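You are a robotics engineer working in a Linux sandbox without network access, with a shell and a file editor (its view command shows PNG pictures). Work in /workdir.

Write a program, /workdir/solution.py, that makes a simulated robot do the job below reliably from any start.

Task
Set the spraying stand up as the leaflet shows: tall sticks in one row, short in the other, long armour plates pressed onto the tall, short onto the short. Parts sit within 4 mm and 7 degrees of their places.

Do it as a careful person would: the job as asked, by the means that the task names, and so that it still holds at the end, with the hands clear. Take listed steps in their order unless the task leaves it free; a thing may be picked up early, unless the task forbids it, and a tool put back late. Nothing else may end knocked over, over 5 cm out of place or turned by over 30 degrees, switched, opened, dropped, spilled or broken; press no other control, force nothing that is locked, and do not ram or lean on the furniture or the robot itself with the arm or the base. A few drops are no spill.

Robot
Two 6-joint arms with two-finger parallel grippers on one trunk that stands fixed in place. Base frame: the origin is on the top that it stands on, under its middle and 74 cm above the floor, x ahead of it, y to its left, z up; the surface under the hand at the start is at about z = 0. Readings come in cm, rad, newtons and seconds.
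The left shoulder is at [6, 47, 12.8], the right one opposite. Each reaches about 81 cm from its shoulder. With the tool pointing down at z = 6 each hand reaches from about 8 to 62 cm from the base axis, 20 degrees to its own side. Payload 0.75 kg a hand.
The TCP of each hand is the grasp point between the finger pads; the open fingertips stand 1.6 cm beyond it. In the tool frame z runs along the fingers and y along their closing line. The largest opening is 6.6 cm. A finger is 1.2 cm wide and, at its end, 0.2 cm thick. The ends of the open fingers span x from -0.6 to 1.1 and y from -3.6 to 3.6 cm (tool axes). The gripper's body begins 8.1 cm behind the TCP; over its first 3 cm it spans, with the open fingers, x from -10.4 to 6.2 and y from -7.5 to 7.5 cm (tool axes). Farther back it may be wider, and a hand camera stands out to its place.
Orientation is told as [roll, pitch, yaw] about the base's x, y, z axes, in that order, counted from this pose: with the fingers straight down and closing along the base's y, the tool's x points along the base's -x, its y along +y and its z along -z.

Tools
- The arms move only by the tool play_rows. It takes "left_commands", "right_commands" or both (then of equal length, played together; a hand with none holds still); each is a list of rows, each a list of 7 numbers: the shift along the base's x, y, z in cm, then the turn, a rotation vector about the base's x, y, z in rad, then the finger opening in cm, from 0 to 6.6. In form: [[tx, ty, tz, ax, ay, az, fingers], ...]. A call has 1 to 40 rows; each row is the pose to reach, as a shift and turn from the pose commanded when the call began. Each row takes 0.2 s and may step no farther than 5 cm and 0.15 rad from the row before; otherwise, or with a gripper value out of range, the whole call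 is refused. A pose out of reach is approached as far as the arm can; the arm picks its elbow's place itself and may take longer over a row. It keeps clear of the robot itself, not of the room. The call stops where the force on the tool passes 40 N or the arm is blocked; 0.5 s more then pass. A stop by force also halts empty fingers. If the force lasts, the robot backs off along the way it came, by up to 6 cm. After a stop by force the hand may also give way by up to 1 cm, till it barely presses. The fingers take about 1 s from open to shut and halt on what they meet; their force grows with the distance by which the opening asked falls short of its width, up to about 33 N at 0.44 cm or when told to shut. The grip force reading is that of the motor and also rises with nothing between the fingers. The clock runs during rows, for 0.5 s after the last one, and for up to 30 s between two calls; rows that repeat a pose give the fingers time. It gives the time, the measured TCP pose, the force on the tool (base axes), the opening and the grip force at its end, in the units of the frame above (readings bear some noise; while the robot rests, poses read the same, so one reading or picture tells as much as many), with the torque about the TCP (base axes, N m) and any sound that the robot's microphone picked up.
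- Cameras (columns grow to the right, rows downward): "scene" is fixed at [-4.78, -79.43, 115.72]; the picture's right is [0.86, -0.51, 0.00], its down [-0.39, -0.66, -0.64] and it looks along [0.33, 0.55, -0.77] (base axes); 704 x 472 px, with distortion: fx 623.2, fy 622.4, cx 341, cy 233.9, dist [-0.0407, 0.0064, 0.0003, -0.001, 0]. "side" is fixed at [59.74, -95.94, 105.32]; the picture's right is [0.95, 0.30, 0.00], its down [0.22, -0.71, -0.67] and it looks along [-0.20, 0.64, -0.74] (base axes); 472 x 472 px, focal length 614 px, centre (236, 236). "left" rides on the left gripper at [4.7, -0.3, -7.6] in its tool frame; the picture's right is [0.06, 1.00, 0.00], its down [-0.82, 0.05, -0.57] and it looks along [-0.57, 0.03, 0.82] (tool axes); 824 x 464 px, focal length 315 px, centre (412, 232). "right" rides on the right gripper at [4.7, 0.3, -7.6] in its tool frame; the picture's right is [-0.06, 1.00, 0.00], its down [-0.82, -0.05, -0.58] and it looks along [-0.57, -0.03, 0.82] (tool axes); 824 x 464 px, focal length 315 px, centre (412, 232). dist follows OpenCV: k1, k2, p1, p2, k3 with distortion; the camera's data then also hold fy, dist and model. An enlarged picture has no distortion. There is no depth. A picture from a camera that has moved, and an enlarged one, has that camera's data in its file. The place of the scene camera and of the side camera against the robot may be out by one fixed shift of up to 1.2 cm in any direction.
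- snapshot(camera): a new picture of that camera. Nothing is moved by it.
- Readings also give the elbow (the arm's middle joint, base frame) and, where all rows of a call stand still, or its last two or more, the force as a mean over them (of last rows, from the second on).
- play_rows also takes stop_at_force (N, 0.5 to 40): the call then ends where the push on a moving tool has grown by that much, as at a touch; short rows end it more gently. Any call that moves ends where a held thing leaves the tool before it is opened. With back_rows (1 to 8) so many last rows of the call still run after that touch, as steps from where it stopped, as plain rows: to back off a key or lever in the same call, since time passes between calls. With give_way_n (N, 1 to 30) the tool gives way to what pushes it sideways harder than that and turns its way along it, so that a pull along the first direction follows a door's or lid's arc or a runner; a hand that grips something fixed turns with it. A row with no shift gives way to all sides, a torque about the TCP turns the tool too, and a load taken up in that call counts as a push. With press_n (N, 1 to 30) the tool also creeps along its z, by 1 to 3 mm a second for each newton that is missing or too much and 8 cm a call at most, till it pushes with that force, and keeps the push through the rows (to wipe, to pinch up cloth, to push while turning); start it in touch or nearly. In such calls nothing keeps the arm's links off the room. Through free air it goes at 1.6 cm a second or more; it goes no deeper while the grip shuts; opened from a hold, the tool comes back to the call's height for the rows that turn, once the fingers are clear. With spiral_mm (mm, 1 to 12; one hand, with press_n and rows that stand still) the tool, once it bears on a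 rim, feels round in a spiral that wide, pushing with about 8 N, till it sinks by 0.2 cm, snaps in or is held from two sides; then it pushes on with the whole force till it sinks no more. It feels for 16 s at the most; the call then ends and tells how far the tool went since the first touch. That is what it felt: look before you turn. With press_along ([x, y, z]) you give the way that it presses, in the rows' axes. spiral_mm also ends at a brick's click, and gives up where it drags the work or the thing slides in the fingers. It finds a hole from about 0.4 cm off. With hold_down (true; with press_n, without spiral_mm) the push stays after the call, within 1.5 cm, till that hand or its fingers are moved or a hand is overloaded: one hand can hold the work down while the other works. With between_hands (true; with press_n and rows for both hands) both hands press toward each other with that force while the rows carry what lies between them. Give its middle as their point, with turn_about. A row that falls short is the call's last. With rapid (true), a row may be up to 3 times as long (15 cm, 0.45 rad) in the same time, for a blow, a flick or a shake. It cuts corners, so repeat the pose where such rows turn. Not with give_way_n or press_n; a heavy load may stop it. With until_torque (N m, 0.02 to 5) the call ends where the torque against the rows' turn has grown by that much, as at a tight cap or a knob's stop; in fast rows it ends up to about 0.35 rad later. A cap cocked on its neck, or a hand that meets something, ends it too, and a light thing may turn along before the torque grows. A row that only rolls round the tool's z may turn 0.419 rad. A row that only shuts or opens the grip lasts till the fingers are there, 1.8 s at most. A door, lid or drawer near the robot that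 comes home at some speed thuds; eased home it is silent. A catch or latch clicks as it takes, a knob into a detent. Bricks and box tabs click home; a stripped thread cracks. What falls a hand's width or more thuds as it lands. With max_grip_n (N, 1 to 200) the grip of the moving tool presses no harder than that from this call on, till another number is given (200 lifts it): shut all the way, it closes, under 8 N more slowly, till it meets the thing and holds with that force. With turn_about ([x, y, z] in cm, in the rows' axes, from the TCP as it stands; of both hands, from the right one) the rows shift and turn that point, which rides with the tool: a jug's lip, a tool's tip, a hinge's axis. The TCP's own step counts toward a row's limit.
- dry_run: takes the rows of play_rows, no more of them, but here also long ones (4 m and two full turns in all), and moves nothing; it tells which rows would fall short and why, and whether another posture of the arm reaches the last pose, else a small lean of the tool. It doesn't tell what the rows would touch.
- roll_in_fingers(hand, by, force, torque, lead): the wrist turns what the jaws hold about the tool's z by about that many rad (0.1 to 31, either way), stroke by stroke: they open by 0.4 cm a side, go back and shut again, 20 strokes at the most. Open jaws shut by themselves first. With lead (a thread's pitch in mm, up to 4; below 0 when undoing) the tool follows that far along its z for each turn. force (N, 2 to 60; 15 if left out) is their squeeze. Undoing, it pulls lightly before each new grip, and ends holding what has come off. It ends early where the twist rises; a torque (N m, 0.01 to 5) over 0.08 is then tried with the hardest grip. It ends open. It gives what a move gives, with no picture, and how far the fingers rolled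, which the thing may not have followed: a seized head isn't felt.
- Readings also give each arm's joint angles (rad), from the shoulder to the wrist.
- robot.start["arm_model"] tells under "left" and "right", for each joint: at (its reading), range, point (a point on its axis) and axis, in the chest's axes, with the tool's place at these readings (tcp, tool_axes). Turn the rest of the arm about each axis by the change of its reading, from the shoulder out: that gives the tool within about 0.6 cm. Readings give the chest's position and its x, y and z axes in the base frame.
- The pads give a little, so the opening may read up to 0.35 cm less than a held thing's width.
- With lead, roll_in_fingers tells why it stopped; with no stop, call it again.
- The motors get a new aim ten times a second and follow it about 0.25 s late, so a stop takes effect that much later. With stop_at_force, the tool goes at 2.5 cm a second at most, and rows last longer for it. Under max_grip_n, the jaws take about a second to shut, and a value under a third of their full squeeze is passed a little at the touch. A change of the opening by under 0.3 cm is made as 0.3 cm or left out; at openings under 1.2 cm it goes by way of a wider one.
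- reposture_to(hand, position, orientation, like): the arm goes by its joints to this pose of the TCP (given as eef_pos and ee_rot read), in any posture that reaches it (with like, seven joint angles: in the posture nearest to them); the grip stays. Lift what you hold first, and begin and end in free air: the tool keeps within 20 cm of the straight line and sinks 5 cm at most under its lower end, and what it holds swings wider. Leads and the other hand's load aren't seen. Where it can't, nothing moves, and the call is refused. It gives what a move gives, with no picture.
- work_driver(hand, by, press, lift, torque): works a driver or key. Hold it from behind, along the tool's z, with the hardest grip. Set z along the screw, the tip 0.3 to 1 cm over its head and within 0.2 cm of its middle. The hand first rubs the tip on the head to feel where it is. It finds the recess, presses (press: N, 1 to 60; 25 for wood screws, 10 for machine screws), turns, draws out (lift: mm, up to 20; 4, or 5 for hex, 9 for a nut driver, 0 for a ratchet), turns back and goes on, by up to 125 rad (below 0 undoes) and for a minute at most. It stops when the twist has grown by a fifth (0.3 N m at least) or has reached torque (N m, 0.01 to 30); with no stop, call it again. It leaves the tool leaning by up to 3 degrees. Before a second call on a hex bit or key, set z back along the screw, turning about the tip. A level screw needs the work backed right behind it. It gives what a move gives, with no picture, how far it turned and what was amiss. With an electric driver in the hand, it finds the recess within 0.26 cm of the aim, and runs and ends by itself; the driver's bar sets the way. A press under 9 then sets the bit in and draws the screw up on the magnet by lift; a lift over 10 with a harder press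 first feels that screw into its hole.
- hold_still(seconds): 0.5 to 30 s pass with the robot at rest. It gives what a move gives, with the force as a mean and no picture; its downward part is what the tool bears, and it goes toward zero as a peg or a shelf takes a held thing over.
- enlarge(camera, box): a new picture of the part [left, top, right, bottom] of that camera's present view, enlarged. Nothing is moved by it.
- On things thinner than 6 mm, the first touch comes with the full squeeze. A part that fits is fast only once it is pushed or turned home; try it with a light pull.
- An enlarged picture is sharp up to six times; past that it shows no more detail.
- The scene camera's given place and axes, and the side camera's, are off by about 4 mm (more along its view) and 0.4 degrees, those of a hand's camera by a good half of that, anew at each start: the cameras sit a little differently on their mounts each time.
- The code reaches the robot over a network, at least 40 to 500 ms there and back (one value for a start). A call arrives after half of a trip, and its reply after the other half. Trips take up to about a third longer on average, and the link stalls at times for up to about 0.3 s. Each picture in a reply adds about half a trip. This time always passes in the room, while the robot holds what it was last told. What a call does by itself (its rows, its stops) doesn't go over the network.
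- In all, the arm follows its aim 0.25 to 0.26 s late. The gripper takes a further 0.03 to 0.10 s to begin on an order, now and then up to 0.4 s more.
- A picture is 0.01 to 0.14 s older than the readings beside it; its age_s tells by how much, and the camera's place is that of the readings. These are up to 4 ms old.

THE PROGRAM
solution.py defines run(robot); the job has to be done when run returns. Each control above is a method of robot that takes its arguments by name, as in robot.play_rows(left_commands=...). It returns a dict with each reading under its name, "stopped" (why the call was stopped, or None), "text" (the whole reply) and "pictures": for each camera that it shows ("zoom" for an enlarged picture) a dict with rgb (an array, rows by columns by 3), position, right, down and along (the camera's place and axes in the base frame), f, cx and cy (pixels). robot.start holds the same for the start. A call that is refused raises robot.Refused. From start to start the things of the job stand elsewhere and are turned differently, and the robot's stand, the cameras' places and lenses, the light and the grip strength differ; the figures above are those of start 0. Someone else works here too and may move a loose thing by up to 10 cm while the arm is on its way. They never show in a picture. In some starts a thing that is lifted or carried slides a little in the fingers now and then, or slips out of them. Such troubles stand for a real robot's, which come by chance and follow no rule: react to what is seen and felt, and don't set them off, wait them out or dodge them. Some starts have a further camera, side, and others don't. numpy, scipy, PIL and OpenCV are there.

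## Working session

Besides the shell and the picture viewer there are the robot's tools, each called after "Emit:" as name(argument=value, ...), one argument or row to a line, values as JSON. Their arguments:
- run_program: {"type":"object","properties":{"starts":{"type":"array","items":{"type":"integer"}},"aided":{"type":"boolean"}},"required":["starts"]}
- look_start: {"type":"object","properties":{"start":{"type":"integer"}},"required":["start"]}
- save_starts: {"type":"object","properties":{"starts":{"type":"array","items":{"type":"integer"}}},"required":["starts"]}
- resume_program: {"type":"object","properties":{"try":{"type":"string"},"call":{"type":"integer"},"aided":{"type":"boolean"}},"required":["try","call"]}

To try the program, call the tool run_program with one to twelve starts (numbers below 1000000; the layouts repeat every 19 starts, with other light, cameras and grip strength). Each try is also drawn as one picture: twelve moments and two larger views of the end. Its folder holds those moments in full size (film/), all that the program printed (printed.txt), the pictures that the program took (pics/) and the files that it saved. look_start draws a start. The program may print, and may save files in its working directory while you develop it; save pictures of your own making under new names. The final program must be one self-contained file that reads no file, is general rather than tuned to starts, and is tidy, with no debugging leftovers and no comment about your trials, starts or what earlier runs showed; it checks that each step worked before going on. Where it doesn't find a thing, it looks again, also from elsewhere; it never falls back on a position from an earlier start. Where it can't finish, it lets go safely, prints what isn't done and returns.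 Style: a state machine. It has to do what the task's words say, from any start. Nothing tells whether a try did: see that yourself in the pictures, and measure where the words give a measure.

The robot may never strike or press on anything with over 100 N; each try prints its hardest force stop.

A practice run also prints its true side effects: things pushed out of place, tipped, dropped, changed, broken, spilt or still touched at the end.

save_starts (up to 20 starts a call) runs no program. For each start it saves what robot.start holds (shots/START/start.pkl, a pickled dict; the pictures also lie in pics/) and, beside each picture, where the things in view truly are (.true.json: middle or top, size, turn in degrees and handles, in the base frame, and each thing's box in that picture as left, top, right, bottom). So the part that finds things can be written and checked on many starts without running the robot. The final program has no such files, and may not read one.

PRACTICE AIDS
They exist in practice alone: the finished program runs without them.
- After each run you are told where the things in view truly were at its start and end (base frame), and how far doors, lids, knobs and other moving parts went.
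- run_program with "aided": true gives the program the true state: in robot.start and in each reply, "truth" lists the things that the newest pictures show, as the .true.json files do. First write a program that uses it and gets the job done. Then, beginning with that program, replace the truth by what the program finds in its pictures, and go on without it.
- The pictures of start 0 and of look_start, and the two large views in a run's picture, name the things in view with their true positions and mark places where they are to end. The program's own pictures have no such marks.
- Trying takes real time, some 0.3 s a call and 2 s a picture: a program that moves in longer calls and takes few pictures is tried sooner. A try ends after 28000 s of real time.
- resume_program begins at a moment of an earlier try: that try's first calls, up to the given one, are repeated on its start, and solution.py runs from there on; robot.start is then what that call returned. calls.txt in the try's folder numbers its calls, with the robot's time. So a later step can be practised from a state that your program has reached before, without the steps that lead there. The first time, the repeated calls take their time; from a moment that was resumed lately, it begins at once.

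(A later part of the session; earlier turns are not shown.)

```bash
cd /workdir; cat src/60_world.py src/80_hold.py
```

```text
# -------------------------------------------------------------------- world

class World:
    """What is known of the table: its fixtures, the loose parts and the parts on the stand."""
    TABLE_LOW, TABLE_HIGH = np.array([2.0, -58.0]), np.array([66.0, 58.0])
    ARM_BASE_HALF, MAST_HALF = (10.0, 10.0, 1.2), (5.0, 5.0, 3.0)
    ARM_BASE_GUARD, MAST_GUARD = (11.3, 11.1, 8.7), (6.3, 6.3, 6.9)

    def __init__(self, calibration, mat, arms):
        self.calibration, self.mat, self.arms = calibration, mat, arms
        self.racks = {}
        self.leaflet = None
        self.loose = []
        self.mounted = {}
        self.failed_grasps = []
        self.cells = np.mgrid[self.TABLE_LOW[0]:self.TABLE_HIGH[0]:2.5, self.TABLE_LOW[1]:self.TABLE_HIGH[1]:2.5,
                              0:1].reshape(3, -1).T
        self.unseen, self.doubts = np.zeros((2, len(self.cells)))

    def seat(self, kind, hole):
        """The pose in which a part belongs."""
        return self.calibration.stand @ flat_pose(*HOLES[hole, :2], 90 * DEG, STAND_TOP + kind.seat)

    def grounds(self):
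        """The boxes on which parts can lie."""
        stand = self.calibration.stand
        boxes = [(pose((40, 0, -5)), (200, 200, 5)), (self.mat, (*MAT_HALF, MAT_TOP)), (stand, (*STAND_HALF, STAND_TOP))]
        for side in (-1, 1):
            boxes.append((stand @ pose((side * (STAND_HALF[0] + 0.6), 0, 1.3)), (0.6, 2.7, 0.6)))
            boxes.append((stand @ pose((0, side * (STAND_HALF[1] + 0.6), 1.3)), (2.7, 0.6, 0.6)))
        return boxes + [(rack, RACK_HALF) for rack in self.racks.values()]

    def _leaflet_card(self):
        """The leaflet's face; until it is found, one that may stand anywhere behind the mat."""
        foot = self.mat @ pose((MAT_HALF[0] + 2, 0, 0)) if self.leaflet is None else self.leaflet
        width = LEAFLET_WIDTH + (20 if self.leaflet is None else 1)
        slope = pose((0, 0, 0.5), rot(-EY * LEAFLET_SLOPE))
        return foot @ slope @ pose((LEAFLET_LENGTH / 2 - 0.5, 0, -1.5)), (LEAFLET_LENGTH / 2 + 0.5, width / 2, 1.5)

    def fixtures(self):
        boxes = [self._leaflet_card(), (pose((0, 0, 3)), self.MAST_HALF), (pose((0, 0, 60)), (2.5, 2.5, 60))]
        for x, y, _ in (arm.kin.shoulder for arm in self.arms):
            boxes += [(pose((x, y, 1.2)), self.ARM_BASE_HALF), (pose((x, y, 7)), (6, 6, 7))]
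        return boxes

    def guards(self):
        """The boxes round the robot's body that its controller lets no hand enter, going by its own readings."""
        return [(pose(), self.MAST_GUARD)] + [(pose(arm.kin.shoulder * [1, 1, 0]), half) for arm in self.arms
                                              for half in (self.ARM_BASE_GUARD, (5.8, 5.8, 17.0))]

    def part_boxes(self, without=None):
        return [(part.T, part.kind.half) for part in [*self.loose, *self.mounted.values()] if part is not without]

    def solids(self, without=None):
        return Solids(self.grounds() + self.fixtures() + self.part_boxes(without))

    def is_ready(self, kind, place):
        """Whether a part can go there now: the place is free and, on the stand, a plate finds its stick."""
        bare = isinstance(kind, Plate) and place.mount and (kind.stick, place.mount[1]) not in self.mounted
        return not bare and self.is_free(kind, place.T)

    def is_free(self, kind, T, only=None):
        """Whether a part could take this pose without touching a loose one, or only this one."""
        boxes = [(part.T, part.kind.half) for part in self.loose if only in (None, part)]
        return not boxes or (Solids(boxes).distance(apply(T, kind.balls[:, :3])) - kind.balls[:, 3]).min() > -0.35

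    def open_places(self, kind):
        """The places on the stand that still wait for a part of this kind."""
        return [Place(self.seat(kind, hole), mount=(kind, hole)) for hole in STEPS[kind]
                if (kind, hole) not in self.mounted]

    def free_spots(self, kind):
        """A few points on the mat, between the arms, with room round them for a part."""
        spots = apply(self.mat, [(x, y, MAT_TOP + 1) for x in (-11, -8, -5) for y in np.arange(-20, 21, 2.5)])
        room = Solids(self.grounds()[2:] + self.part_boxes()).distance(spots) - kind.half.max()
        merit = np.where(room > 1.2, np.minimum(room, 3.5) - 0.25 * np.abs(spots[:, 1]), -np.inf)
        for _ in range(3):
            if np.isfinite(merit.max()):
                spot = spots[merit.argmax()]
                merit[np.linalg.norm(spots - spot, axis=1) < 4.5] = -np.inf
                yield spot

    def holes_for(self, kind):
        """The open places of this kind on the stand and, for a stick, those in the racks."""
        holes = [hole for rack in self.racks.values() for hole in apply(rack, RACK_HOLES) if isinstance(kind, Stick)]
        places = [Place(pose(hole + kind.seat * EZ), in_hole=True) for hole in holes] + self.open_places(kind)
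        return [place for place in places if self.is_ready(kind, place)]

    def resting_places(self, kind, upright=False):
        """Where a part can be put down for the time being: in empty holes and on the mat."""
        places = [Place(place.T, in_hole=True) for place in self.holes_for(kind) if isinstance(kind, Stick)]
        places += [Place(pose((*spot[:2], MAT_TOP + np.abs(rest[2]) @ kind.half), rot(EZ * yaw * DEG) @ rest))
                   for spot in self.free_spots(kind) for rest in kind.RESTS
                   for yaw in range(0, 180 if rest[2, 2] > 0.9 else 360, 30)]
        places.sort(key=lambda place: place.T[2, 2] < 0.9)
        return [place for place in places if place.T[2, 2] > 0.9 or not upright]

    def skew(self, mount):
        """By how much a mounted part was last seen turned out of line."""
        return offset(self.seat(*mount), self.mounted[mount].T)[5]

    def missing(self, kind):
        """How many parts of this kind are neither mounted nor known to lie somewhere."""
        return len(self.open_places(kind)) - sum(part.kind is kind for part in self.loose)

    def suspect(self, point=None):
        """Marks the table as worth another search: most of all round this point, else round the mat."""
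        self.cells[:, 2] = Solids(self.grounds()).height(self.cells) + 0.8
        if point is None:
            away = np.linalg.norm(np.maximum(np.abs(apply(inv(self.mat), self.cells))[:, :2] - MAT_HALF, 0), axis=1)
        else:
            away = np.linalg.norm(self.cells[:, :2] - point[:2], axis=1)
        exposed = Solids(self.fixtures()).hit(self.cells + 40 * EZ, -EZ) > 40
        self.unseen = np.maximum(self.unseen, exposed / (1 + (away / 9) ** 2) ** 1.5)

    def forget(self, part):
        if part in self.loose:
            self.loose.remove(part)
            self.suspect(part.centre)

    def strike_off(self, mount):
        """Notes that a mounted part is gone from its place."""
        if mount in self.mounted:
            self.suspect(self.mounted.pop(mount).centre)

    def _cover(self, view):
        rays = self.cells - view.eye
        shown = view.shows(self.cells) & (self.solids().hit(view.eye, rays) > 1)
        self.unseen *= 1 - 0.95 * shown * ramp(rays @ view.T[:3, 2], 55, 20) * steepness(view.eye, self.cells)

    def sight(self, view, centre, radius, without=None):
        """The view cropped to a place, with all that stands before it masked out; None if out of the picture."""
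        crop = view.cropped(centre, radius)
        if crop is not None:
            grid, (height, width) = crop.pixel_grid(3), crop.rgb.shape[:2]
            rays = unit(crop.rays(grid))
            depth = self.solids(without).hit(crop.eye, rays)
            nearer = depth < rays @ (centre - crop.eye)
            met = crop.eye + np.where(nearer, depth, 0)[..., None] * rays
            table_behind = np.any(np.abs(apply(inv(self.mat), crop.on_level(grid, 0.0))[..., :2]) > MAT_HALF, -1)
            hidden = (nearer & (met[..., 2] > centre[2] - 0.2) & (np.linalg.norm(met - centre, axis=-1) > 1.0)
                      & (table_behind | (met[..., 2] > MAT_TOP + 0.1)))
            bare = depth >= Solids(self.grounds()).hit(crop.eye, rays)
            hidden, bare = (mask.repeat(3, 0).repeat(3, 1)[:height, :width] for mask in (hidden, bare))
            crop.masks["free"][hidden] = 0
            crop.masks["bare"] = grown(bare.astype(np.uint8) * 255, -3)
        return crop

    def sight_of(self, view, part):
        """The same for a part; None unless most of it shows."""
        sight = self.sight(view, part.centre, max(np.linalg.norm(part.kind.half), 2.5) + 0.6, part)
        shown = sight is not None and sight.shows(part.kind.core(part.T)).mean() > 0.7
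        return sight if shown else None

    def fit_resting(self, kind, T, sights):
        """Fits a part that is mounted, stands in a hole, lies on the ground or leans on an edge."""
        centre, grounds = T[:3, 3], Solids(self.grounds())
        if isinstance(kind, Plate) and centre[2] > STAND_TOP + kind.seat - 1:
            return fit_pose(kind, T, sights, pose(centre), (0.3, 0.3, 0.2, 2 * DEG, 2 * DEG, 0.5))
        if isinstance(kind, Stick) and T[2, 2] > 0.9:
            foot = pose((*centre[:2], grounds.height(centre)))
            return fit_pose(kind, shifted(foot, kind.seat * EZ), sights, foot, (0.7, 0.7, 0.1, DEG, DEG, 1e-3))
        levels = grounds.height(apply(T, LATTICE * (kind.half + 0.4)))
        ground = levels[np.abs(levels - centre[2] + kind.depth(T)).argmin()]
        level = pose(centre, kind.levelled(T[:3, :3]))
        leaning = np.ptp(levels) > 0.1 and not is_near(T, level, 1, 6 * DEG)
        T, give = (T, 7 * DEG) if leaning else (level, 0.7 * DEG)
        for _ in range(1 + leaning):
            T = shifted(T, (ground + kind.depth(T) - T[2, 3]) * EZ)
            fit = fit_pose(kind, T, sights, pose(T[:3, 3]), (2, 2, 0.04 + 0.06 * leaning, give, give, 0.5))
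            T = fit.T
        return fit

    def _is_borne(self, fit):
        """Whether a loose part could rest like that: not sunk in the ground, and with something under its middle."""
        if fit.T[2, 3] > STAND_TOP + fit.kind.seat - 1 or (isinstance(fit.kind, Stick) and fit.T[2, 2] > 0.9):
            return True
        points = apply(fit.T, LATTICE * fit.kind.half)
        gaps = Solids(self.grounds()).distance(points)
        feet = points[gaps < 0.3, :2] - fit.T[:2, 3]
        return gaps.min() > -0.35 and len(feet) > 0 and (feet @ circle(np.zeros(3), 1, 8)[0][:, :2].T).max(0).min() > -0.3

    def _best_fit(self, guesses, sights):
        """The likeliest of these guesses, fitted."""
        fits = [self.fit_resting(kind, T, sights) for kind, T in guesses]
        weights = np.array([min(sight.scale_at(fits[0].T[:3, 3]), 20) for sight in sights]) ** 2
        costs = [np.average([fit.kind.mismatch(sight, fit.T) for sight in sights], weights=weights)
                 - 0.3 * fit.found + 0.3 * (not self._is_borne(fit)) + 0.03 * fit.kind.oddness(fit.T) for fit in fits]
        return fits[np.argmin(costs)]

    def _unexplained(self, view, without=None):
        """The view with all masked out that known things account for."""
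        known, rest = view.blank(), copy.copy(view)
        for T, half in [self._leaflet_card()] + self.part_boxes(without):
            view.silhouette(apply(T, np.mgrid[-1:1:9j, -1:1:9j, -1:1:2j].reshape(3, -1).T * half), known)
        for hole in apply(self.calibration.stand, HOLES):
            view.silhouette(circle(hole, RING_RADIUS + 0.1, 10)[0], known)
        rest.masks = dict(view.masks, free=view.masks["free"] & ~grown(known, 1))
        return rest

    def _blobs(self, view, colour):
        """Outlines of the patches of this colour, and the ground under each."""
        patches = (view.masks[colour] & view.masks["free"] > 127).astype(np.uint8)
        grounds = Solids([(shifted(T, 0.6 * EZ), half) for T, half in self.grounds()])
        for contour in cv2.findContours(grown(grown(patches, -1), 1), cv2.RETR_EXTERNAL, cv2.CHAIN_APPROX_NONE)[0]:
            blob = contour[:, 0].astype(float)
            ray = view.rays(blob.mean(0))
            if ray[2] > -0.3 * np.linalg.norm(ray):
                continue
            point = view.eye + grounds.hit(view.eye, ray) * ray
            scale = view.scale_at(point)
            if (scale > 6 and 0.7 < cv2.contourArea(contour) / scale ** 2 < 22
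                    and np.all(point[:2] > self.TABLE_LOW) and np.all(point[:2] < self.TABLE_HIGH)):
                yield blob, point

    def _guesses(self, view, blob, point, colour):
        """The likeliest kinds and poses for a blob: flat on each level near it, or leaning from one to another."""
        kinds = [kind for kind in STEPS if kind.colour == colour]
        if isinstance(kinds[0], Stick):
            return [(kinds[0], T) for T in kinds[0].guesses(view, point, Solids(self.grounds()))]
        ring, _, outward = circle(point, 2.2, 24)
        levels = Solids(self.grounds()).height(ring).round(1)
        supports = [(level, np.eye(3)) for level in np.unique(levels)]
        if len(supports) > 1:
            axis = unit(np.cross(levels @ outward, EZ))
            supports += [(levels.min(), rot(axis * lean * DEG)) for lean in (13, 27)]
        guesses = []
        for ground, tilt in supports:
            ranked = sorted(guesses_from_blob(view, blob, ground, tilt, kinds), key=lambda guess: guess[0])
            guesses += [guess for guess in ranked if guess[0] < ranked[0][0] + 0.1][:8]
        return [(kind, T) for error, kind, T in guesses if error < 0.35]

    @staticmethod
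    def _credible(fit, sight):
        return fit.seen > 0.55 and fit.found > 0.55 and fit.kind.shows_in(sight, fit.T)

    def study(self, part, view):
        """Judges anew what a loose part is and how it lies; tells whether it is there and known well enough."""
        sight = self.sight_of(view, part)
        if sight is None:
            return isinstance(part.kind, Stick) and part.best_scale > 10
        guesses = [(part.kind, part.T)]
        if isinstance(part.kind, Plate) or not part.upright:
            rest = self._unexplained(view, part)
            for blob, point in self._blobs(rest, part.kind.colour):
                if np.linalg.norm(point - part.centre) < 2:
                    guesses += self._guesses(rest, blob, point, part.kind.colour)
        sights = [sight] + part.sights
        fit = self._best_fit(guesses, sights)
        if not self._credible(fit, sight) and part.sights:
            sights = [sight]
            fit = self._best_fit(guesses, sights)
        if not self._credible(fit, sight):
            return False
        part.kind, part.T = fit.kind, closest_twin(fit.kind, fit.T, part.T)
        part.sights = sights[:1] + sorted(sights[1:], key=lambda old: -old.scale_at(part.centre))[:2]
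        return True

    def _fit_seated(self, kind, seat, sight):
        """Fits a part that stands in a hole or sits on a pin, however it is turned there."""
        turns = (0, -20, 20, -45, 45, 70, -70) if isinstance(kind, Plate) else (0,)
        return self._best_fit([(kind, seat @ flat_pose(0, 0, turn * DEG)) for turn in turns], [sight])

    def verify(self, mount, view):
        """Whether the view shows a mounted part well, and at its place; one that is plainly gone is struck off."""
        part, seat = self.mounted[mount], self.seat(*mount)
        part.T = seat @ flat_pose(0, 0, self.skew(mount))
        sight, plate = self.sight_of(view, part), isinstance(part.kind, Plate)
        if sight is None or sight.scale_at(part.centre) < 10 or (plate and steepness(view.eye, part.centre) < 0.75):
            return False
        fit = self._fit_seated(part.kind, seat, sight)
        if self._credible(fit, sight) and np.linalg.norm(fit.T[:3, 3] - seat[:3, 3]) < 0.7:
            part.T = closest_twin(part.kind, fit.T, seat)
            return True
        if part.kind.presence(sight, seat) < 0.3:
            self.strike_off(mount)
        return False

    def _presence(self, view, part):
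        """How much of a part shows its colour where it should be, and the sight; nan where the view can't tell."""
        sight = self.sight_of(view, part)
        if sight is None or sight.scale_at(part.centre) < 6 or part.kind.end_on(part.T, view.eye):
            return np.nan, None
        return part.kind.presence(sight, part.T), sight

    def _scan_seats(self, view):
        """Keeps track of the bare sticks on the stand, and finds parts that got into a hole or onto a pin unnoticed."""
        for kind, hole in list(self.mounted):
            bare = isinstance(kind, Stick) and sum(other == hole for _, other in self.mounted) == 1
            if bare and self._presence(view, self.mounted[kind, hole])[0] < 0.1:
                self.strike_off((kind, hole))
        for kind in STEPS:
            for place in self.holes_for(kind) if self.missing(kind) > 0 else []:
                presence, sight = self._presence(view, Part(kind, place.T))
                if presence > (0.6 if isinstance(kind, Stick) else 0.4):
                    self._add(self._fit_seated(kind, place.T, sight), sight, place.mount)

    def scan(self, view):
        """Drops the parts that are gone, refines the loose ones that show well and adds new ones."""
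        self._cover(view)
        for part in list(self.loose):
            presence, sight = self._presence(view, part)
            if presence < 0.15:
                self.forget(part)
            elif sight and (len(part.sights) < 2 or sight.scale_at(part.centre) > 1.5 * part.best_scale):
                self.study(part, view)
        self._scan_seats(view)
        rest = self._unexplained(view)
        for colour in [kind.colour for kind in (TALL_STICK, SHORT_STICK) if self.missing(kind) > 0] + [Plate.colour]:
            for blob, point in self._blobs(rest, colour):
                guesses = self._guesses(rest, blob, point, colour)
                sight = self.sight(view, point, 3.0 if colour == "grey" else 6.0) if guesses else None
                if sight is not None:
                    self._add(self._best_fit(guesses, [sight]), sight)

    def add_rack(self, kind, rack, views):
        """Takes in a rack and the sticks that stand in it, and sets the rack right by them."""
        self.racks[kind] = rack
        parts = [Part(kind, pose(hole + kind.seat * EZ)) for hole in apply(rack, RACK_HOLES)]
        self.loose += parts
        shifts = []
        for part in parts:
            sights = [sight for sight in (self.sight_of(view, part) for view in views) if sight is not None]
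            part.sights = sorted(sights, key=lambda sight: -sight.scale_at(part.centre))[:3]
            if part.sights:
                fit = self.fit_resting(kind, part.T, part.sights)
                shifts.append(fit.T[:3, 3] - part.centre)
                part.T = fit.T
        if shifts:
            self.racks[kind] = shifted(rack, np.median(shifts, 0) * [1, 1, 0])

    def _add(self, fit, sight, mount=None):
        """Takes in a new part; if it does not show well enough, its place is marked for a closer look."""
        if Solids(self.part_boxes() + self.fixtures()).distance(fit.kind.core(fit.T)).min() < -0.1:
            return
        part = Part(fit.kind, fit.T, [sight])
        vague = isinstance(fit.kind, Plate) and (fit.seen < 0.75 or fit.found < 0.7 or not self._is_borne(fit))
        if vague or not self._credible(fit, sight):
            cell = np.linalg.norm(self.cells - part.centre, axis=1).argmin()
            self.doubts[cell] += 1
            self.unseen[cell] += 20 * ramp(fit.found, 0.4, 0.9) / self.doubts[cell] ** 2
        elif mount:
            self.mounted[mount] = part
        else:
            self.loose.append(part)


# ------------------------------------------------------- a part in the fingers

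class Hold:
    """A part between the fingers; T is its pose in the tool's axes."""
    PADS = pose((0.15, 0, 0.9))

    def __init__(self, arm, part, width):
        self.arm, self.part, self.kind, self.width = arm, part, part.kind, width
        self.T = inv(arm.tool) @ part.T
        self.T[1, 3] = 0.0
        if isinstance(self.kind, Stick):
            axis = unit(self.T[:3, 2] * [1, 0, 1])
            self.T[:3, :3] = np.c_[np.cross(EY, axis), EY, axis]
            self.pinch = apply(self.T, apply(inv(self.T), self.PADS[:3, 3]) * EZ)
        self.taken = self.T
        self.attempts = 0

    @property
    def lost(self):
        return self.arm.opening < 0.6

    @property
    def square(self):
        """Whether the opening is what the part's width lets expect."""
        return abs(self.arm.opening + 0.12 - self.width) < 0.14

    @property
    def firm(self):
        """Whether the part is held so that it can be mounted."""
        return isinstance(self.kind, Stick) or (abs(self.T[1, 1]) > np.cos(7 * DEG) and self.T[2, 2] < -0.5
                                                and abs(apply(inv(self.T), self.PADS[:3, 3])[0]) < 1.0)

    @property
    def foot(self):
        """The middle of the part's underside, in the tool's axes."""
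        return apply(self.T, -self.kind.half * EZ)

    def balls(self):
        own = np.c_[apply(self.T, self.kind.balls[:, :3]), self.kind.balls[:, 3]]
        return np.vstack([hand_balls(self.width), own])

    def _fit_stick(self, view):
        """A stick slides along itself and swings about the pads: its coloured run tells how far."""
        kind = self.kind
        across, _, along = apply(inv(self.T), self.pinch)
        start, pinch = view.tool @ self.T @ pose(across * EX), along * EZ
        fit = fit_pose(kind, start, [view], start @ pose(pinch), (1e-3, 0.25, 1e-3, 3 * DEG, 1e-3, 1e-3), (0.3, 0.15))
        if not view.shows(apply(fit.T, kind.low * EZ)):
            return fit
        pivot = fit.T @ pose(pinch)
        turns, slides = (grid.ravel() for grid in np.meshgrid(np.arange(-40, 40.1, 1) * DEG, np.arange(-3, 3, 0.1)))
        depths = np.array([-0.4, -0.2, -0.1, 0.1, 0.2, 0.4, 0.8, 1.5])
        front = np.sign(apply(inv(pivot), view.eye)[0]) * 0.4
        probes = np.array([(front, y, z) for y in (-0.45, 0.45) for z in np.r_[kind.low + depths, kind.high - depths]])
        points = apply(pivot, (probes - pinch + slides[:, None, None] * EZ) @ rot(np.outer(turns, EY)).swapaxes(1, 2))
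        wrong = np.where(view.shows(points), np.abs(view.colour_at(kind.colour, points) - np.tile(depths > 0, 4)), 0.15)
        k = np.argmin(wrong.sum(1) + 0.6 * np.abs(slides) + 3 * np.abs(turns))
        frame = pivot @ pose(rotation=rot(EY * turns[k]))
        sigma = (0.2, 0.25, 0.5, 3 * DEG, 10 * DEG, 1e-3)
        return fit_pose(kind, frame @ pose(slides[k] * EZ - pinch), [view], frame, sigma, (0.25, 0.12, 0.12))

    def _fit_plate(self, view):
        pads = view.tool @ self.PADS
        askew = 1.5 * DEG if self.square else 15 * DEG
        sigma = (0.25, 0.1 if self.square else 0.25, 0.25, askew, 8 * DEG, askew)

        def fitted(step):
            start = nudged(pads, np.array(step, float)) @ inv(self.PADS) @ self.taken
            return fit_pose(self.kind, start, [view], pads, sigma, (0.4, 0.2, 0.1))

        fit = fitted([0] * 6)
        if fit.found < 0.9:
            steps = [(x, 0, z, 0, turn * DEG, 0) for x in (-0.7, 0, 0.7) for z in (-0.7, 0, 0.7)
                     for turn in (-25, 0, 25)]
            other = max(map(fitted, steps), key=lambda fit: fit.found * fit.seen)
            if other.found * other.seen > fit.found * fit.seen + 0.15:
                fit, self.taken = other, inv(view.tool) @ other.T
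        return fit

    def measure(self, view, world):
        """Fits the part's pose in the fingers anew, and hides it in the view; tells whether it showed."""
        whole = copy.copy(view)
        whole.masks = dict(view.masks, free=np.pad(~view.blank()[2:-2, 2:-2], 2))
        sight = world.sight(whole, apply(view.tool, self.T[:3, 3]), self.kind.half.max() + 4) or whole
        self.fit = fit = self._fit_stick(sight) if isinstance(self.kind, Stick) else self._fit_plate(sight)
        stick_stays = isinstance(self.kind, Stick) and is_near(view.tool @ self.T, fit.T, 0.15, 2 * DEG)
        shown = fit.found > (0.25 if stick_stays else 0.5)
        if shown:
            self.T = inv(view.tool) @ fit.T
        box = apply(view.tool @ self.T, CORNERS * (self.kind.half + 0.3))
        view.masks["free"] = view.masks["free"] & ~view.silhouette(box)
        return shown
```

```bash
cd /workdir; cat src/30_view.py src/40_locate.py
```

```text
# ---------------------------------------------------------------- pictures

# Log colour ratios (red / green, blue / green), counted from the plates' grey.
CHROMA = {"mat": (-0.375, 0.40), "wood": (0.195, -0.28), "grey": (0.0, 0.0),
          "red": (0.96, -0.19), "yellow": (0.33, -1.10)}


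def log_colours(rgb):
    logs = np.log(cv2.GaussianBlur(rgb.astype(np.float32), (0, 0), 0.8) + 4)
    return np.dstack([logs[..., 0] - logs[..., 1], logs[..., 2] - logs[..., 1], logs[..., 1]])


def white_balance(rgb):
    """A camera's colour cast and exposure, from the blue of the mat."""
    logs = log_colours(rgb)
    blue = (logs[..., 1] - logs[..., 0] > 0.35) & (logs[..., 2] > np.log(45))
    if blue.mean() < 0.01:
        return None
    return (np.median(logs[blue], 0) - [*CHROMA["mat"], 0]).astype(np.float32)


def sample(image, pixels):
    """Bilinear values of an image at an array of pixel positions; bytes count from 0 to 1."""
    flat = np.nan_to_num(pixels.reshape(-1, 2), nan=-9.0).clip(-9, 9999).astype(np.float32)
    padded = np.pad(flat, ((0, -len(flat) % 512 + 512), (0, 0))).reshape(-1, 512, 2)
    values = cv2.remap(image, padded, None, cv2.INTER_LINEAR) / np.float32(255 if image.dtype == np.uint8 else 1)
    return values.reshape((-1,) + image.shape[2:])[:len(flat)].reshape(pixels.shape[:-1] + image.shape[2:])


def grown(mask, pixels):
    kernel = np.ones((2 * abs(pixels) + 1,) * 2, np.uint8)
    return cv2.dilate(mask, kernel) if pixels > 0 else cv2.erode(mask, kernel)


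class View:
    """One picture, with its camera's pose T and its pixels sorted by colour."""

    def __init__(self, picture, balance):
        self.T = camera_pose(picture)
        self.f, self.centre = picture["f"], np.array([picture["cx"], picture["cy"]]) - PIXEL_CENTRE
        rgb = np.ascontiguousarray(picture["rgb"])
        if "dist" in picture:
            given = np.array([[self.f, 0, self.centre[0]], [0, picture["fy"], self.centre[1]], [0, 0, 1]])
            plain = np.array([[self.f, 0, self.centre[0]], [0, self.f, self.centre[1]], [0, 0, 1]])
            rgb = cv2.undistort(rgb, given, np.array(picture["dist"], float), None, plain)
        self.rgb = (cv2.GaussianBlur(rgb.astype(np.float32), (0, 0), 0.6) * 256).astype(np.uint16)
        logs = log_colours(rgb) - balance
        a, b, light = cv2.split(logs)
        lit, shade, red = ramp(light, -1.5, -1.1), ramp(light, -0.8, -1.3), self.rgb[..., 0] / np.float32(256)
        unclipped = a + ramp(red, 225, 245) * np.maximum(-0.8 * b - a, 0)
        grey = (ramp(b - unclipped, -0.33, -0.21) * ramp(b - a, 0.42, 0.26) * ramp(np.abs(unclipped + b), 0.3, 0.2)
                * ramp(light, -0.75, -0.45))
        masks = {
            "mat": ramp(b - a, 0.38, 0.55) * lit,
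            "wood": ramp(np.hypot(unclipped - 0.22, b + 0.32), 0.24, 0.16) * lit,
            "grey": grey,
            "white": grey * ramp(light, -0.1, 0.2),
            "cream": np.max([ramp(a - b, 0.04, 0.09), ramp(red, 249, 254), ramp(light, 0.82, 0.88)], 0),
            "dark": ramp(light, -0.6, -0.8),
            "red": ramp(a + 0.1 * shade, 0.45, 0.65) * ramp(a + b, 0.15, 0.35),
            "yellow": ramp(-b, 0.52, 0.66) * ramp(-b - a, 0.2, 0.34),
            "free": np.pad(np.ones(np.array(a.shape) - 4), 2),
        }
        self.masks = {name: (mask * 255).astype(np.uint8) for name, mask in masks.items()}
        self.tool = None

    @property
    def eye(self):
        return self.T[:3, 3]

    def blank(self):
        return np.zeros_like(self.masks["free"])

    def silhouette(self, points, image=None):
        """Paints the convex hull of these points, as far as they lie before the camera."""
        image = self.blank() if image is None else image
        pixels = self.project(points)
        pixels = pixels[np.isfinite(pixels).all(1)]
        if len(pixels) > 2:
            cv2.fillConvexPoly(image, cv2.convexHull(pixels.round().astype(np.int32)), 255)
        return image

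    def hide_fingers(self, opening):
        """Masks out the fingers and, in the lower corners, their carriage."""
        cover = self.blank()
        for side in (-1, 1):
            self.silhouette(apply(self.tool, finger_corners(opening, side)), cover)
        near = grown(cover, 10) * (self.masks["dark"] > 127)
        height, width = cover.shape
        near[int(0.65 * height):, :width // 5] = near[int(0.65 * height):, -width // 5:] = 255
        self.masks["free"] = np.pad(~grown(grown(cover, -5) | near, 1)[2:-2, 2:-2], 2)

    def blend_label(self, mat):
        """Counts the mat's cream label, with its letters, as mat; a plate that lies on it stays grey."""
        corners = apply(mat, LABEL)
        paper = grown(self.silhouette(corners), 1) & self.masks["free"] & self.masks["cream"] > 127
        size = int(min(0.22 * self.scale_at(corners.mean(0)), 8)) + 1
        paper = grown(grown(paper.astype(np.uint8), size + 1), -size) > 0
        self.masks["grey"][paper], self.masks["mat"][paper] = 0, 255

    def cropped(self, centre, radius):
        """The part of the view that shows this ball, or None."""
        depth = (centre - self.eye) @ self.T[:3, 2]
        if depth < 2:
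            return None
        pixel, size = self.project(centre), np.array(self.rgb.shape[1::-1])
        reach = radius * self.f * np.linalg.norm(centre - self.eye) / depth ** 2 + 12
        low, high = (np.clip(pixel + sign * reach, 0, size).astype(int) for sign in (-1, 1))
        if np.any(high - low < 12):
            return None
        crop, window = copy.copy(self), np.s_[low[1]:high[1], low[0]:high[0]]
        crop.centre, crop.rgb = self.centre - low, self.rgb[window].copy()
        crop.masks = {name: mask[window].copy() for name, mask in self.masks.items()}
        return crop

    def pixel_grid(self, step):
        height, width = self.rgb.shape[:2]
        return np.stack(np.meshgrid(np.arange(0, width, step), np.arange(0, height, step)), -1)

    def scale_at(self, point):
        """Pixels for each cm."""
        return self.f / max((point - self.eye) @ self.T[:3, 2], 1.0)

    def project(self, points):
        local = (np.asarray(points, float) - self.eye) @ self.T[:3, :3]
        depth = np.where(local[..., 2:] > 0.5, local[..., 2:], np.nan)
        return local[..., :2] / depth * self.f + self.centre

    def rays(self, pixels):
        xy = (np.asarray(pixels, float) - self.centre) / self.f
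        return np.concatenate([xy, np.ones(xy.shape[:-1] + (1,))], -1) @ self.T[:3, :3].T

    def on_level(self, pixels, z):
        rays = self.rays(pixels)
        return self.eye + rays * (z - self.eye[2]) / np.minimum(rays[..., 2:], -1e-3)

    def colour_at(self, name, points):
        return sample(self.masks[name], self.project(points))

    def shows(self, points):
        return self.colour_at("free", points) > 0.99

    def _normals(self, points, outward, tangents):
        """Pixels of edge points, the edges' normals there, and how these pixels follow a shift."""
        pixels = self.project(points)
        along = unit(self.project(points + 0.01 * tangents) - pixels)
        normals = along[:, ::-1] * [1, -1]
        if outward is not None:
            normals *= np.sign(np.sum((self.project(points + 0.01 * outward) - pixels) * normals, 1))[:, None]
        return pixels, along, normals

    def gradient(self, points, normals):
        """Pixels moved along the normals for each cm that the points are shifted."""
        local = (points - self.eye) @ self.T[:3, :3]
        rows = np.c_[normals, -np.sum(normals * local[:, :2], 1) / local[:, 2]]
        return (rows * self.f / local[:, 2:]) @ self.T[:3, :3].T

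    def contrast(self, points, tangents, reach):
        """How plainly, from 0 to 1, the picture has an edge within reach of each point."""
        pixels, _, normals = self._normals(points, None, tangents)
        line = pixels[:, None] + np.arange(-reach - 1.5, reach + 1.6, 0.5)[:, None] * normals[:, None]
        logs = np.log(sample(self.rgb, line) / 256 + 12)
        return ramp(np.linalg.norm(logs[:, 6:] - logs[:, :-6], axis=2).max(1), 0.1, 0.35)

    def trace(self, points, tangents, outward, colour, reach, stray=0.0):
        """Seeks near each point an edge of this colour or, with outward None, a bright line on it.

        An edge of any other colour counts by the share stray.
        Returns which points found one, their normals and the pixels where they found it.
        """
        pixels, along, normals = self._normals(points, outward, tangents)
        steps = np.arange(-reach - 3, reach + 3.01, 0.5)
        line = pixels[:, None] + steps[:, None] * normals[:, None]
        free = sample(self.masks["free"], line)
        mask = sample(self.masks[colour], line)
        profile = sum(sample(self.rgb, line + s * along[:, None]) for s in (-1.5, 0, 1.5)) / (3 * 256)
        inner, outer = np.roll(mask, 5, 1), np.roll(mask, -5, 1)
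        if outward is None:
            logs = np.log(profile[..., 0] + profile[..., 1] + 10)
            strength = (gaussian_filter1d(logs, 1.5, 1) - gaussian_filter1d(logs, 5.0, 1)) / 0.012
            gate = inner * outer
        else:
            strength = np.linalg.norm(gaussian_filter1d(profile, 1.5, 1, order=1), axis=2) / 2.0
            gate = np.maximum(np.maximum(inner, np.roll(mask, 3, 1)) * (1 - 0.7 * outer), stray)
            strength = strength ** 0.5
        peaks = (strength >= np.roll(strength, 1, 1)) & (strength > np.roll(strength, -1, 1))
        score = strength * gate * peaks * np.roll(free, 4, 1) * np.roll(free, -4, 1)
        score = np.nan_to_num(score * (np.abs(steps) <= reach) * (1 - 0.35 * (steps / reach) ** 2))
        best = np.clip(score.argmax(1), 1, len(steps) - 2)
        index = np.arange(len(points))
        before, top, after = (strength[index, best + k] for k in (-1, 0, 1))
        fine = np.clip((after - before) / np.maximum(2 * (2 * top - before - after), 1e-6), -0.5, 0.5)
        found = score[index, best] > 0.8
        return found, normals[found], (pixels + (steps[best] + 0.5 * fine)[:, None] * normals)[found]


def steepness(eye, points):
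    """From 0 to 1, how well these points are seen from above."""
    return ramp(unit(eye - points)[..., 2], 0.25, 0.75)


def robust_weights(residuals, scale):
    return 1 / (1 + (residuals / scale) ** 2) ** 2


def segment(a, b, step):
    """Evenly spread points on a line, and its direction at each."""
    a, b = np.asarray(a, float), np.asarray(b, float)
    count = max(1, round(np.linalg.norm(b - a) / step))
    points = a + ((np.arange(count) + 0.5) / count)[:, None] * (b - a)
    return points, np.tile(unit(b - a), (count, 1))


def circle(centre, radius, count):
    """Points on a level circle, with its tangents and outward directions."""
    angles = np.arange(count) * 2 * np.pi / count
    outward = np.c_[np.cos(angles), np.sin(angles), np.zeros(count)]
    return centre + radius * outward, np.cross(EZ, outward), outward


def stacked(pieces):
    return [np.concatenate(column) for column in zip(*pieces)]


# ------------------------------------------------- the mat, the stand, the hand

def top_view(view, colour, z, low, high, scale):
    """A colour mask laid flat at height z: rows along x, columns along y."""
    xs, ys = (np.arange(low[k], high[k], 1 / scale) for k in (0, 1))
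    points = np.stack([*np.meshgrid(xs, ys, indexing="ij"), np.full((len(xs), len(ys)), z)], -1)
    return view.colour_at(colour, points) * view.shows(points)


def mat_border(step):
    corners = np.c_[np.array([[1, 1], [-1, 1], [-1, -1], [1, -1]]) * MAT_HALF, np.full(4, MAT_TOP)]
    points, tangents = stacked(segment(corners[k - 1], corners[k], step) for k in range(4))
    return points, tangents, np.cross(tangents, EZ)


def mat_grid():
    x1, y1 = MAT_HALF - GRID_MARGIN
    xs, ys = (np.arange(-half + GRID_STEP, half - 1, GRID_STEP) for half in MAT_HALF)
    return stacked([segment((x, -y1, MAT_TOP), (x, y1, MAT_TOP), 0.7) for x in xs]
                   + [segment((-x1, y, MAT_TOP), (x1, y, MAT_TOP), 0.7) for y in ys])


def border_match(view, cameras, mats):
    """How well the mat's outline fits the picture, for each pair of camera and mat poses."""
    points, _, outward = mat_border(2.5)
    frames = np.linalg.inv(cameras) @ mats
    contrast = (view.masks["mat"] / np.float32(255) - view.masks["wood"] / np.float32(255)) * (view.masks["free"] > 0)
    total = 0
    for depth in (-2.5, -1.2, -0.4, 0.4, 1.2, 2.5):
        local = (points + depth * outward) @ np.swapaxes(frames[:, :3, :3], 1, 2) + frames[:, None, :3, 3]
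        pixels = local[..., :2] / np.maximum(local[..., 2:], 0.5) * view.f + view.centre
        total = total - np.sign(depth) * sample(contrast, pixels).sum(1)
    return total / (6 * len(points))


def find_mat(views):
    """The mat's pose from the fixed cameras, or None."""
    scale, low, high = 2, np.array([-15.0, -90.0]), np.array([90.0, 90.0])
    contrast = sum(top_view(view, "mat", MAT_TOP, low, high, scale)
                   - top_view(view, "wood", MAT_TOP, low, high, scale) for view in views) / len(views)
    cells = np.moveaxis(np.mgrid[-100:101, -100:101], 0, -1) / scale
    best = (0.0, None)
    for yaw in np.arange(-45, 45.1, 0.5) * DEG:
        beyond = np.max(np.abs(cells @ rot(EZ * yaw)[:2, :2]) - MAT_HALF, -1)
        kernel = np.clip(-beyond * scale, -1, 1) * (beyond < 4)
        scores = cv2.filter2D(contrast, -1, kernel / np.abs(kernel).sum(), borderType=cv2.BORDER_CONSTANT)
        if scores.max() > best[0]:
            best = scores.max(), flat_pose(*(np.unravel_index(scores.argmax(), scores.shape) + low * scale) / scale, yaw)
    return best[1] if best[0] > 0.3 else None


def find_stand(views, mat):
    """x, y and yaw of the stand from its white rings, or None."""
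    scale = 6
    low, high = mat[:2, 3] - MAT_HALF, mat[:2, 3] + MAT_HALF
    radii = np.hypot(*np.mgrid[-10:11, -10:11]) / scale
    ring, surround = (radii > 0.45) & (radii < RING_RADIUS), (radii > 1.1) & (radii < 1.65)
    votes = []
    for view in views:
        white = top_view(view, "white", STAND_TOP, low, high, scale)
        other = sum(top_view(view, name, STAND_TOP, low, high, scale) for name in ("white", "mat", "wood"))
        votes.append(np.maximum(0, cv2.filter2D(white, -1, ring / ring.sum())
                                - 2 * cv2.filter2D(other, -1, surround / surround.sum())))
    votes = cv2.GaussianBlur(np.max(votes, 0), (0, 0), 1.5)
    peaks = np.argwhere((votes > 0.15) & (votes == cv2.dilate(votes, np.ones((15, 15))))) / scale + low
    best = None
    for a, b in itertools.permutations(peaks, 2):
        if abs(np.linalg.norm(b - a) - 3 * HOLE_PITCH) < 0.7 and b[1] > a[1]:
            yaw = np.arctan2(a[0] - b[0], b[1] - a[1])
            for first in (0, 4):
                place = np.r_[a - apply(flat_pose(0, 0, yaw), HOLES[first])[:2], yaw]
                misses = np.linalg.norm(apply(flat_pose(*place), HOLES)[:, None, :2] - peaks, axis=2).min(1)
                if np.sum(misses < 0.6) >= 7 and (best is None or np.median(misses) < best[0]):
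                    best = np.median(misses), place
    return None if best is None else best[1]


class Locator:
    """Finds a hand camera's true pose from the mat and the stand, and learns the arm's errors from it."""
    FLOOR = np.diag(np.r_[[0.015] * 3, [0.04 * DEG] * 3, 0.01, 0.01, 0.03 * DEG] ** 2)

    def __init__(self, calibration, mat, arms):
        self.calibration, self.mat = calibration, mat
        self.stand_known = False
        self.slide = self._slide_covariance(arms)
        self.grid, self.border = mat_grid(), mat_border(0.7)
        self.rings = stacked(circle(hole, RING_RADIUS, 20) for hole in HOLES)

    def _slide_covariance(self, arms):
        """If the mat is pushed along the table, both arms seem to shift and turn against it."""
        effects = np.zeros((len(self.calibration.x), 3))
        for arm in arms:
            x, y, _ = arm.kin.points[0] - self.mat[:3, 3]
            errors = effects[self.calibration.blocks[arm.name]]
            errors[Calibration.BASE][:2] = (1, 0, -y), (0, 1, x)
            errors[Calibration.OFFSET][0, 2] = arm.kin.signs[0]
        return effects @ np.diag([0.4, 0.4, 0.8 * DEG]) ** 2 @ effects.T

    def _place(self, arm, view, q, x):
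        """Sets the view's poses by the state x; returns how camera and stand follow that state."""
        block = self.calibration.blocks[arm.name]
        errors = x[block] + np.vstack([np.zeros(Calibration.SIZE), 1e-5 * np.eye(Calibration.SIZE)])
        tools = arm.tool_at(q, errors)
        cameras = tools @ np.array([arm.camera_in_tool(e) for e in errors])
        view.tool, view.T = tools[0], cameras[0]
        H = np.zeros((9, len(x)))
        H[:3, block] = (cameras[1:, :3, 3] - view.eye).T / 1e-5
        H[3:6, block] = rotvec(cameras[1:, :3, :3] @ view.T[:3, :3].T).T / 1e-5
        H[6:, :3] = np.eye(3)
        return H

    def _marks(self, view, x, reach):
        """Found marks: their points in their own frame, whether on the stand, normals and pixels."""
        kinds = [(self.mat, *self.grid, None, "mat"), (self.mat, *self.border, "mat")]
        if self.stand_known:
            kinds.append((flat_pose(*x[:3]), *self.rings, "white"))
        marks = []
        for frame, local, tangents, outward, colour in kinds:
            points, R = apply(frame, local), frame[:3, :3]
            use = view.shows(points) & (np.linalg.norm(points - view.eye, axis=1) < 55)
            limit = min(reach, 5) if colour == "white" else reach
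            found, normals, pixels = view.trace(points[use], tangents[use] @ R.T,
                                                None if outward is None else outward[use] @ R.T, colour, limit)
            weight = 0.3 if outward is not None and colour == "mat" else 1.0
            marks.append((local[use][found], np.full(found.sum(), colour == "white"), normals, pixels,
                          np.full(found.sum(), weight)))
        return stacked(marks)

    def _fit(self, arm, view, q, x, P, reaches):
        """Iterated Kalman update from the state x; returns the state, its covariance and the marks that fit."""
        x0 = self.calibration.x
        H = self._place(arm, view, q, x)
        for reach in reaches:
            local, on_stand, normals, pixels, trust = self._marks(view, x, reach)
            for scale in (max(0.7 * reach, 2.0), max(0.35 * reach, 1.2)):
                points = np.where(on_stand[:, None], apply(flat_pose(*x[:3]), local), apply(self.mat, local))
                misses = np.nan_to_num(np.sum((pixels - view.project(points)) * normals, 1), nan=99)
                G = view.gradient(points, normals)
                swing = np.cross(points - [*x[:2], 0], G)[:, 2]
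                A = np.c_[-G, -np.cross(points - view.eye, G), np.c_[G[:, :2], swing] * on_stand[:, None]]
                weighted = A.T * trust * robust_weights(misses, scale) / 1.5 ** 2
                blur = np.linalg.inv(np.eye(9) + weighted @ A @ self.FLOOR)
                information, pull = blur @ weighted @ A, blur @ weighted @ misses
                gain = P @ H.T @ np.linalg.inv(np.eye(9) + information @ H @ P @ H.T)
                x = x0 + gain @ (pull + information @ H @ (x - x0))
                H = self._place(arm, view, q, x)
        P = P - gain @ information @ H @ P
        return x, (P + P.T) / 2, int(np.sum(np.abs(misses) < 1.2)), len(misses)

    def _guesses(self, arm, view, q):
        """Likely states of an arm that is not calibrated yet, by the mat's outline."""
        calibration, random = self.calibration, np.random.default_rng(0)
        block = calibration.blocks[arm.name]
        states = random.multivariate_normal(calibration.x, calibration.P, 2500, method="eigh")
        for spread in (0.4, 0.2, 0.1, None):
            cameras = arm.tool_at(q, states[:, block]) @ arm.camera_in_tool()
            best = states[np.argsort(border_match(view, cameras, self.mat))[::-1][:20]]
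            if spread is None:
                best[:, :3] = calibration.x[:3]
                best[:, block][:, Calibration.EYE] = calibration.x[block][Calibration.EYE]
                return [calibration.x, *best[:5]]
            noise = random.multivariate_normal(0 * calibration.x, calibration.P, 1000, method="eigh")
            states = np.repeat(best, 50, 0) + spread * noise

    def locate(self, arm, view):
        """Sets the view's true pose; returns how many marks bear it out."""
        calibration = self.calibration
        arm.read_camera(view.T)
        q = arm.q
        H = self._place(arm, view, q, calibration.x)
        view.hide_fingers(arm.opening)
        variances = np.diag(H @ calibration.P @ H.T)
        doubt = view.f * np.sqrt(variances[:3].max() / 20 ** 2 + variances[3:6].max())
        starts = self._guesses(arm, view, q) if doubt > 8 else [calibration.x]
        reaches = (12, 8, 4, 3) if doubt > 2.5 else (6, 3)
        fit = max((self._fit(arm, view, q, x, calibration.P, reaches) for x in starts), key=lambda fit: fit[2])
        slid = self._fit(arm, view, q, calibration.x, calibration.P + self.slide, (24, 12, 6, 3))
        x, P, fitting, total = slid if slid[2] > 1.25 * fit[2] + 15 else fit
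        good = fitting >= max(0.6 * total, 120 if doubt > 8 else 25)
        if good:
            calibration.x, calibration.P = x, P
        self._place(arm, view, q, calibration.x)
        view.hide_fingers(arm.opening)
        view.blend_label(self.mat)
        return fitting if good else 0
```

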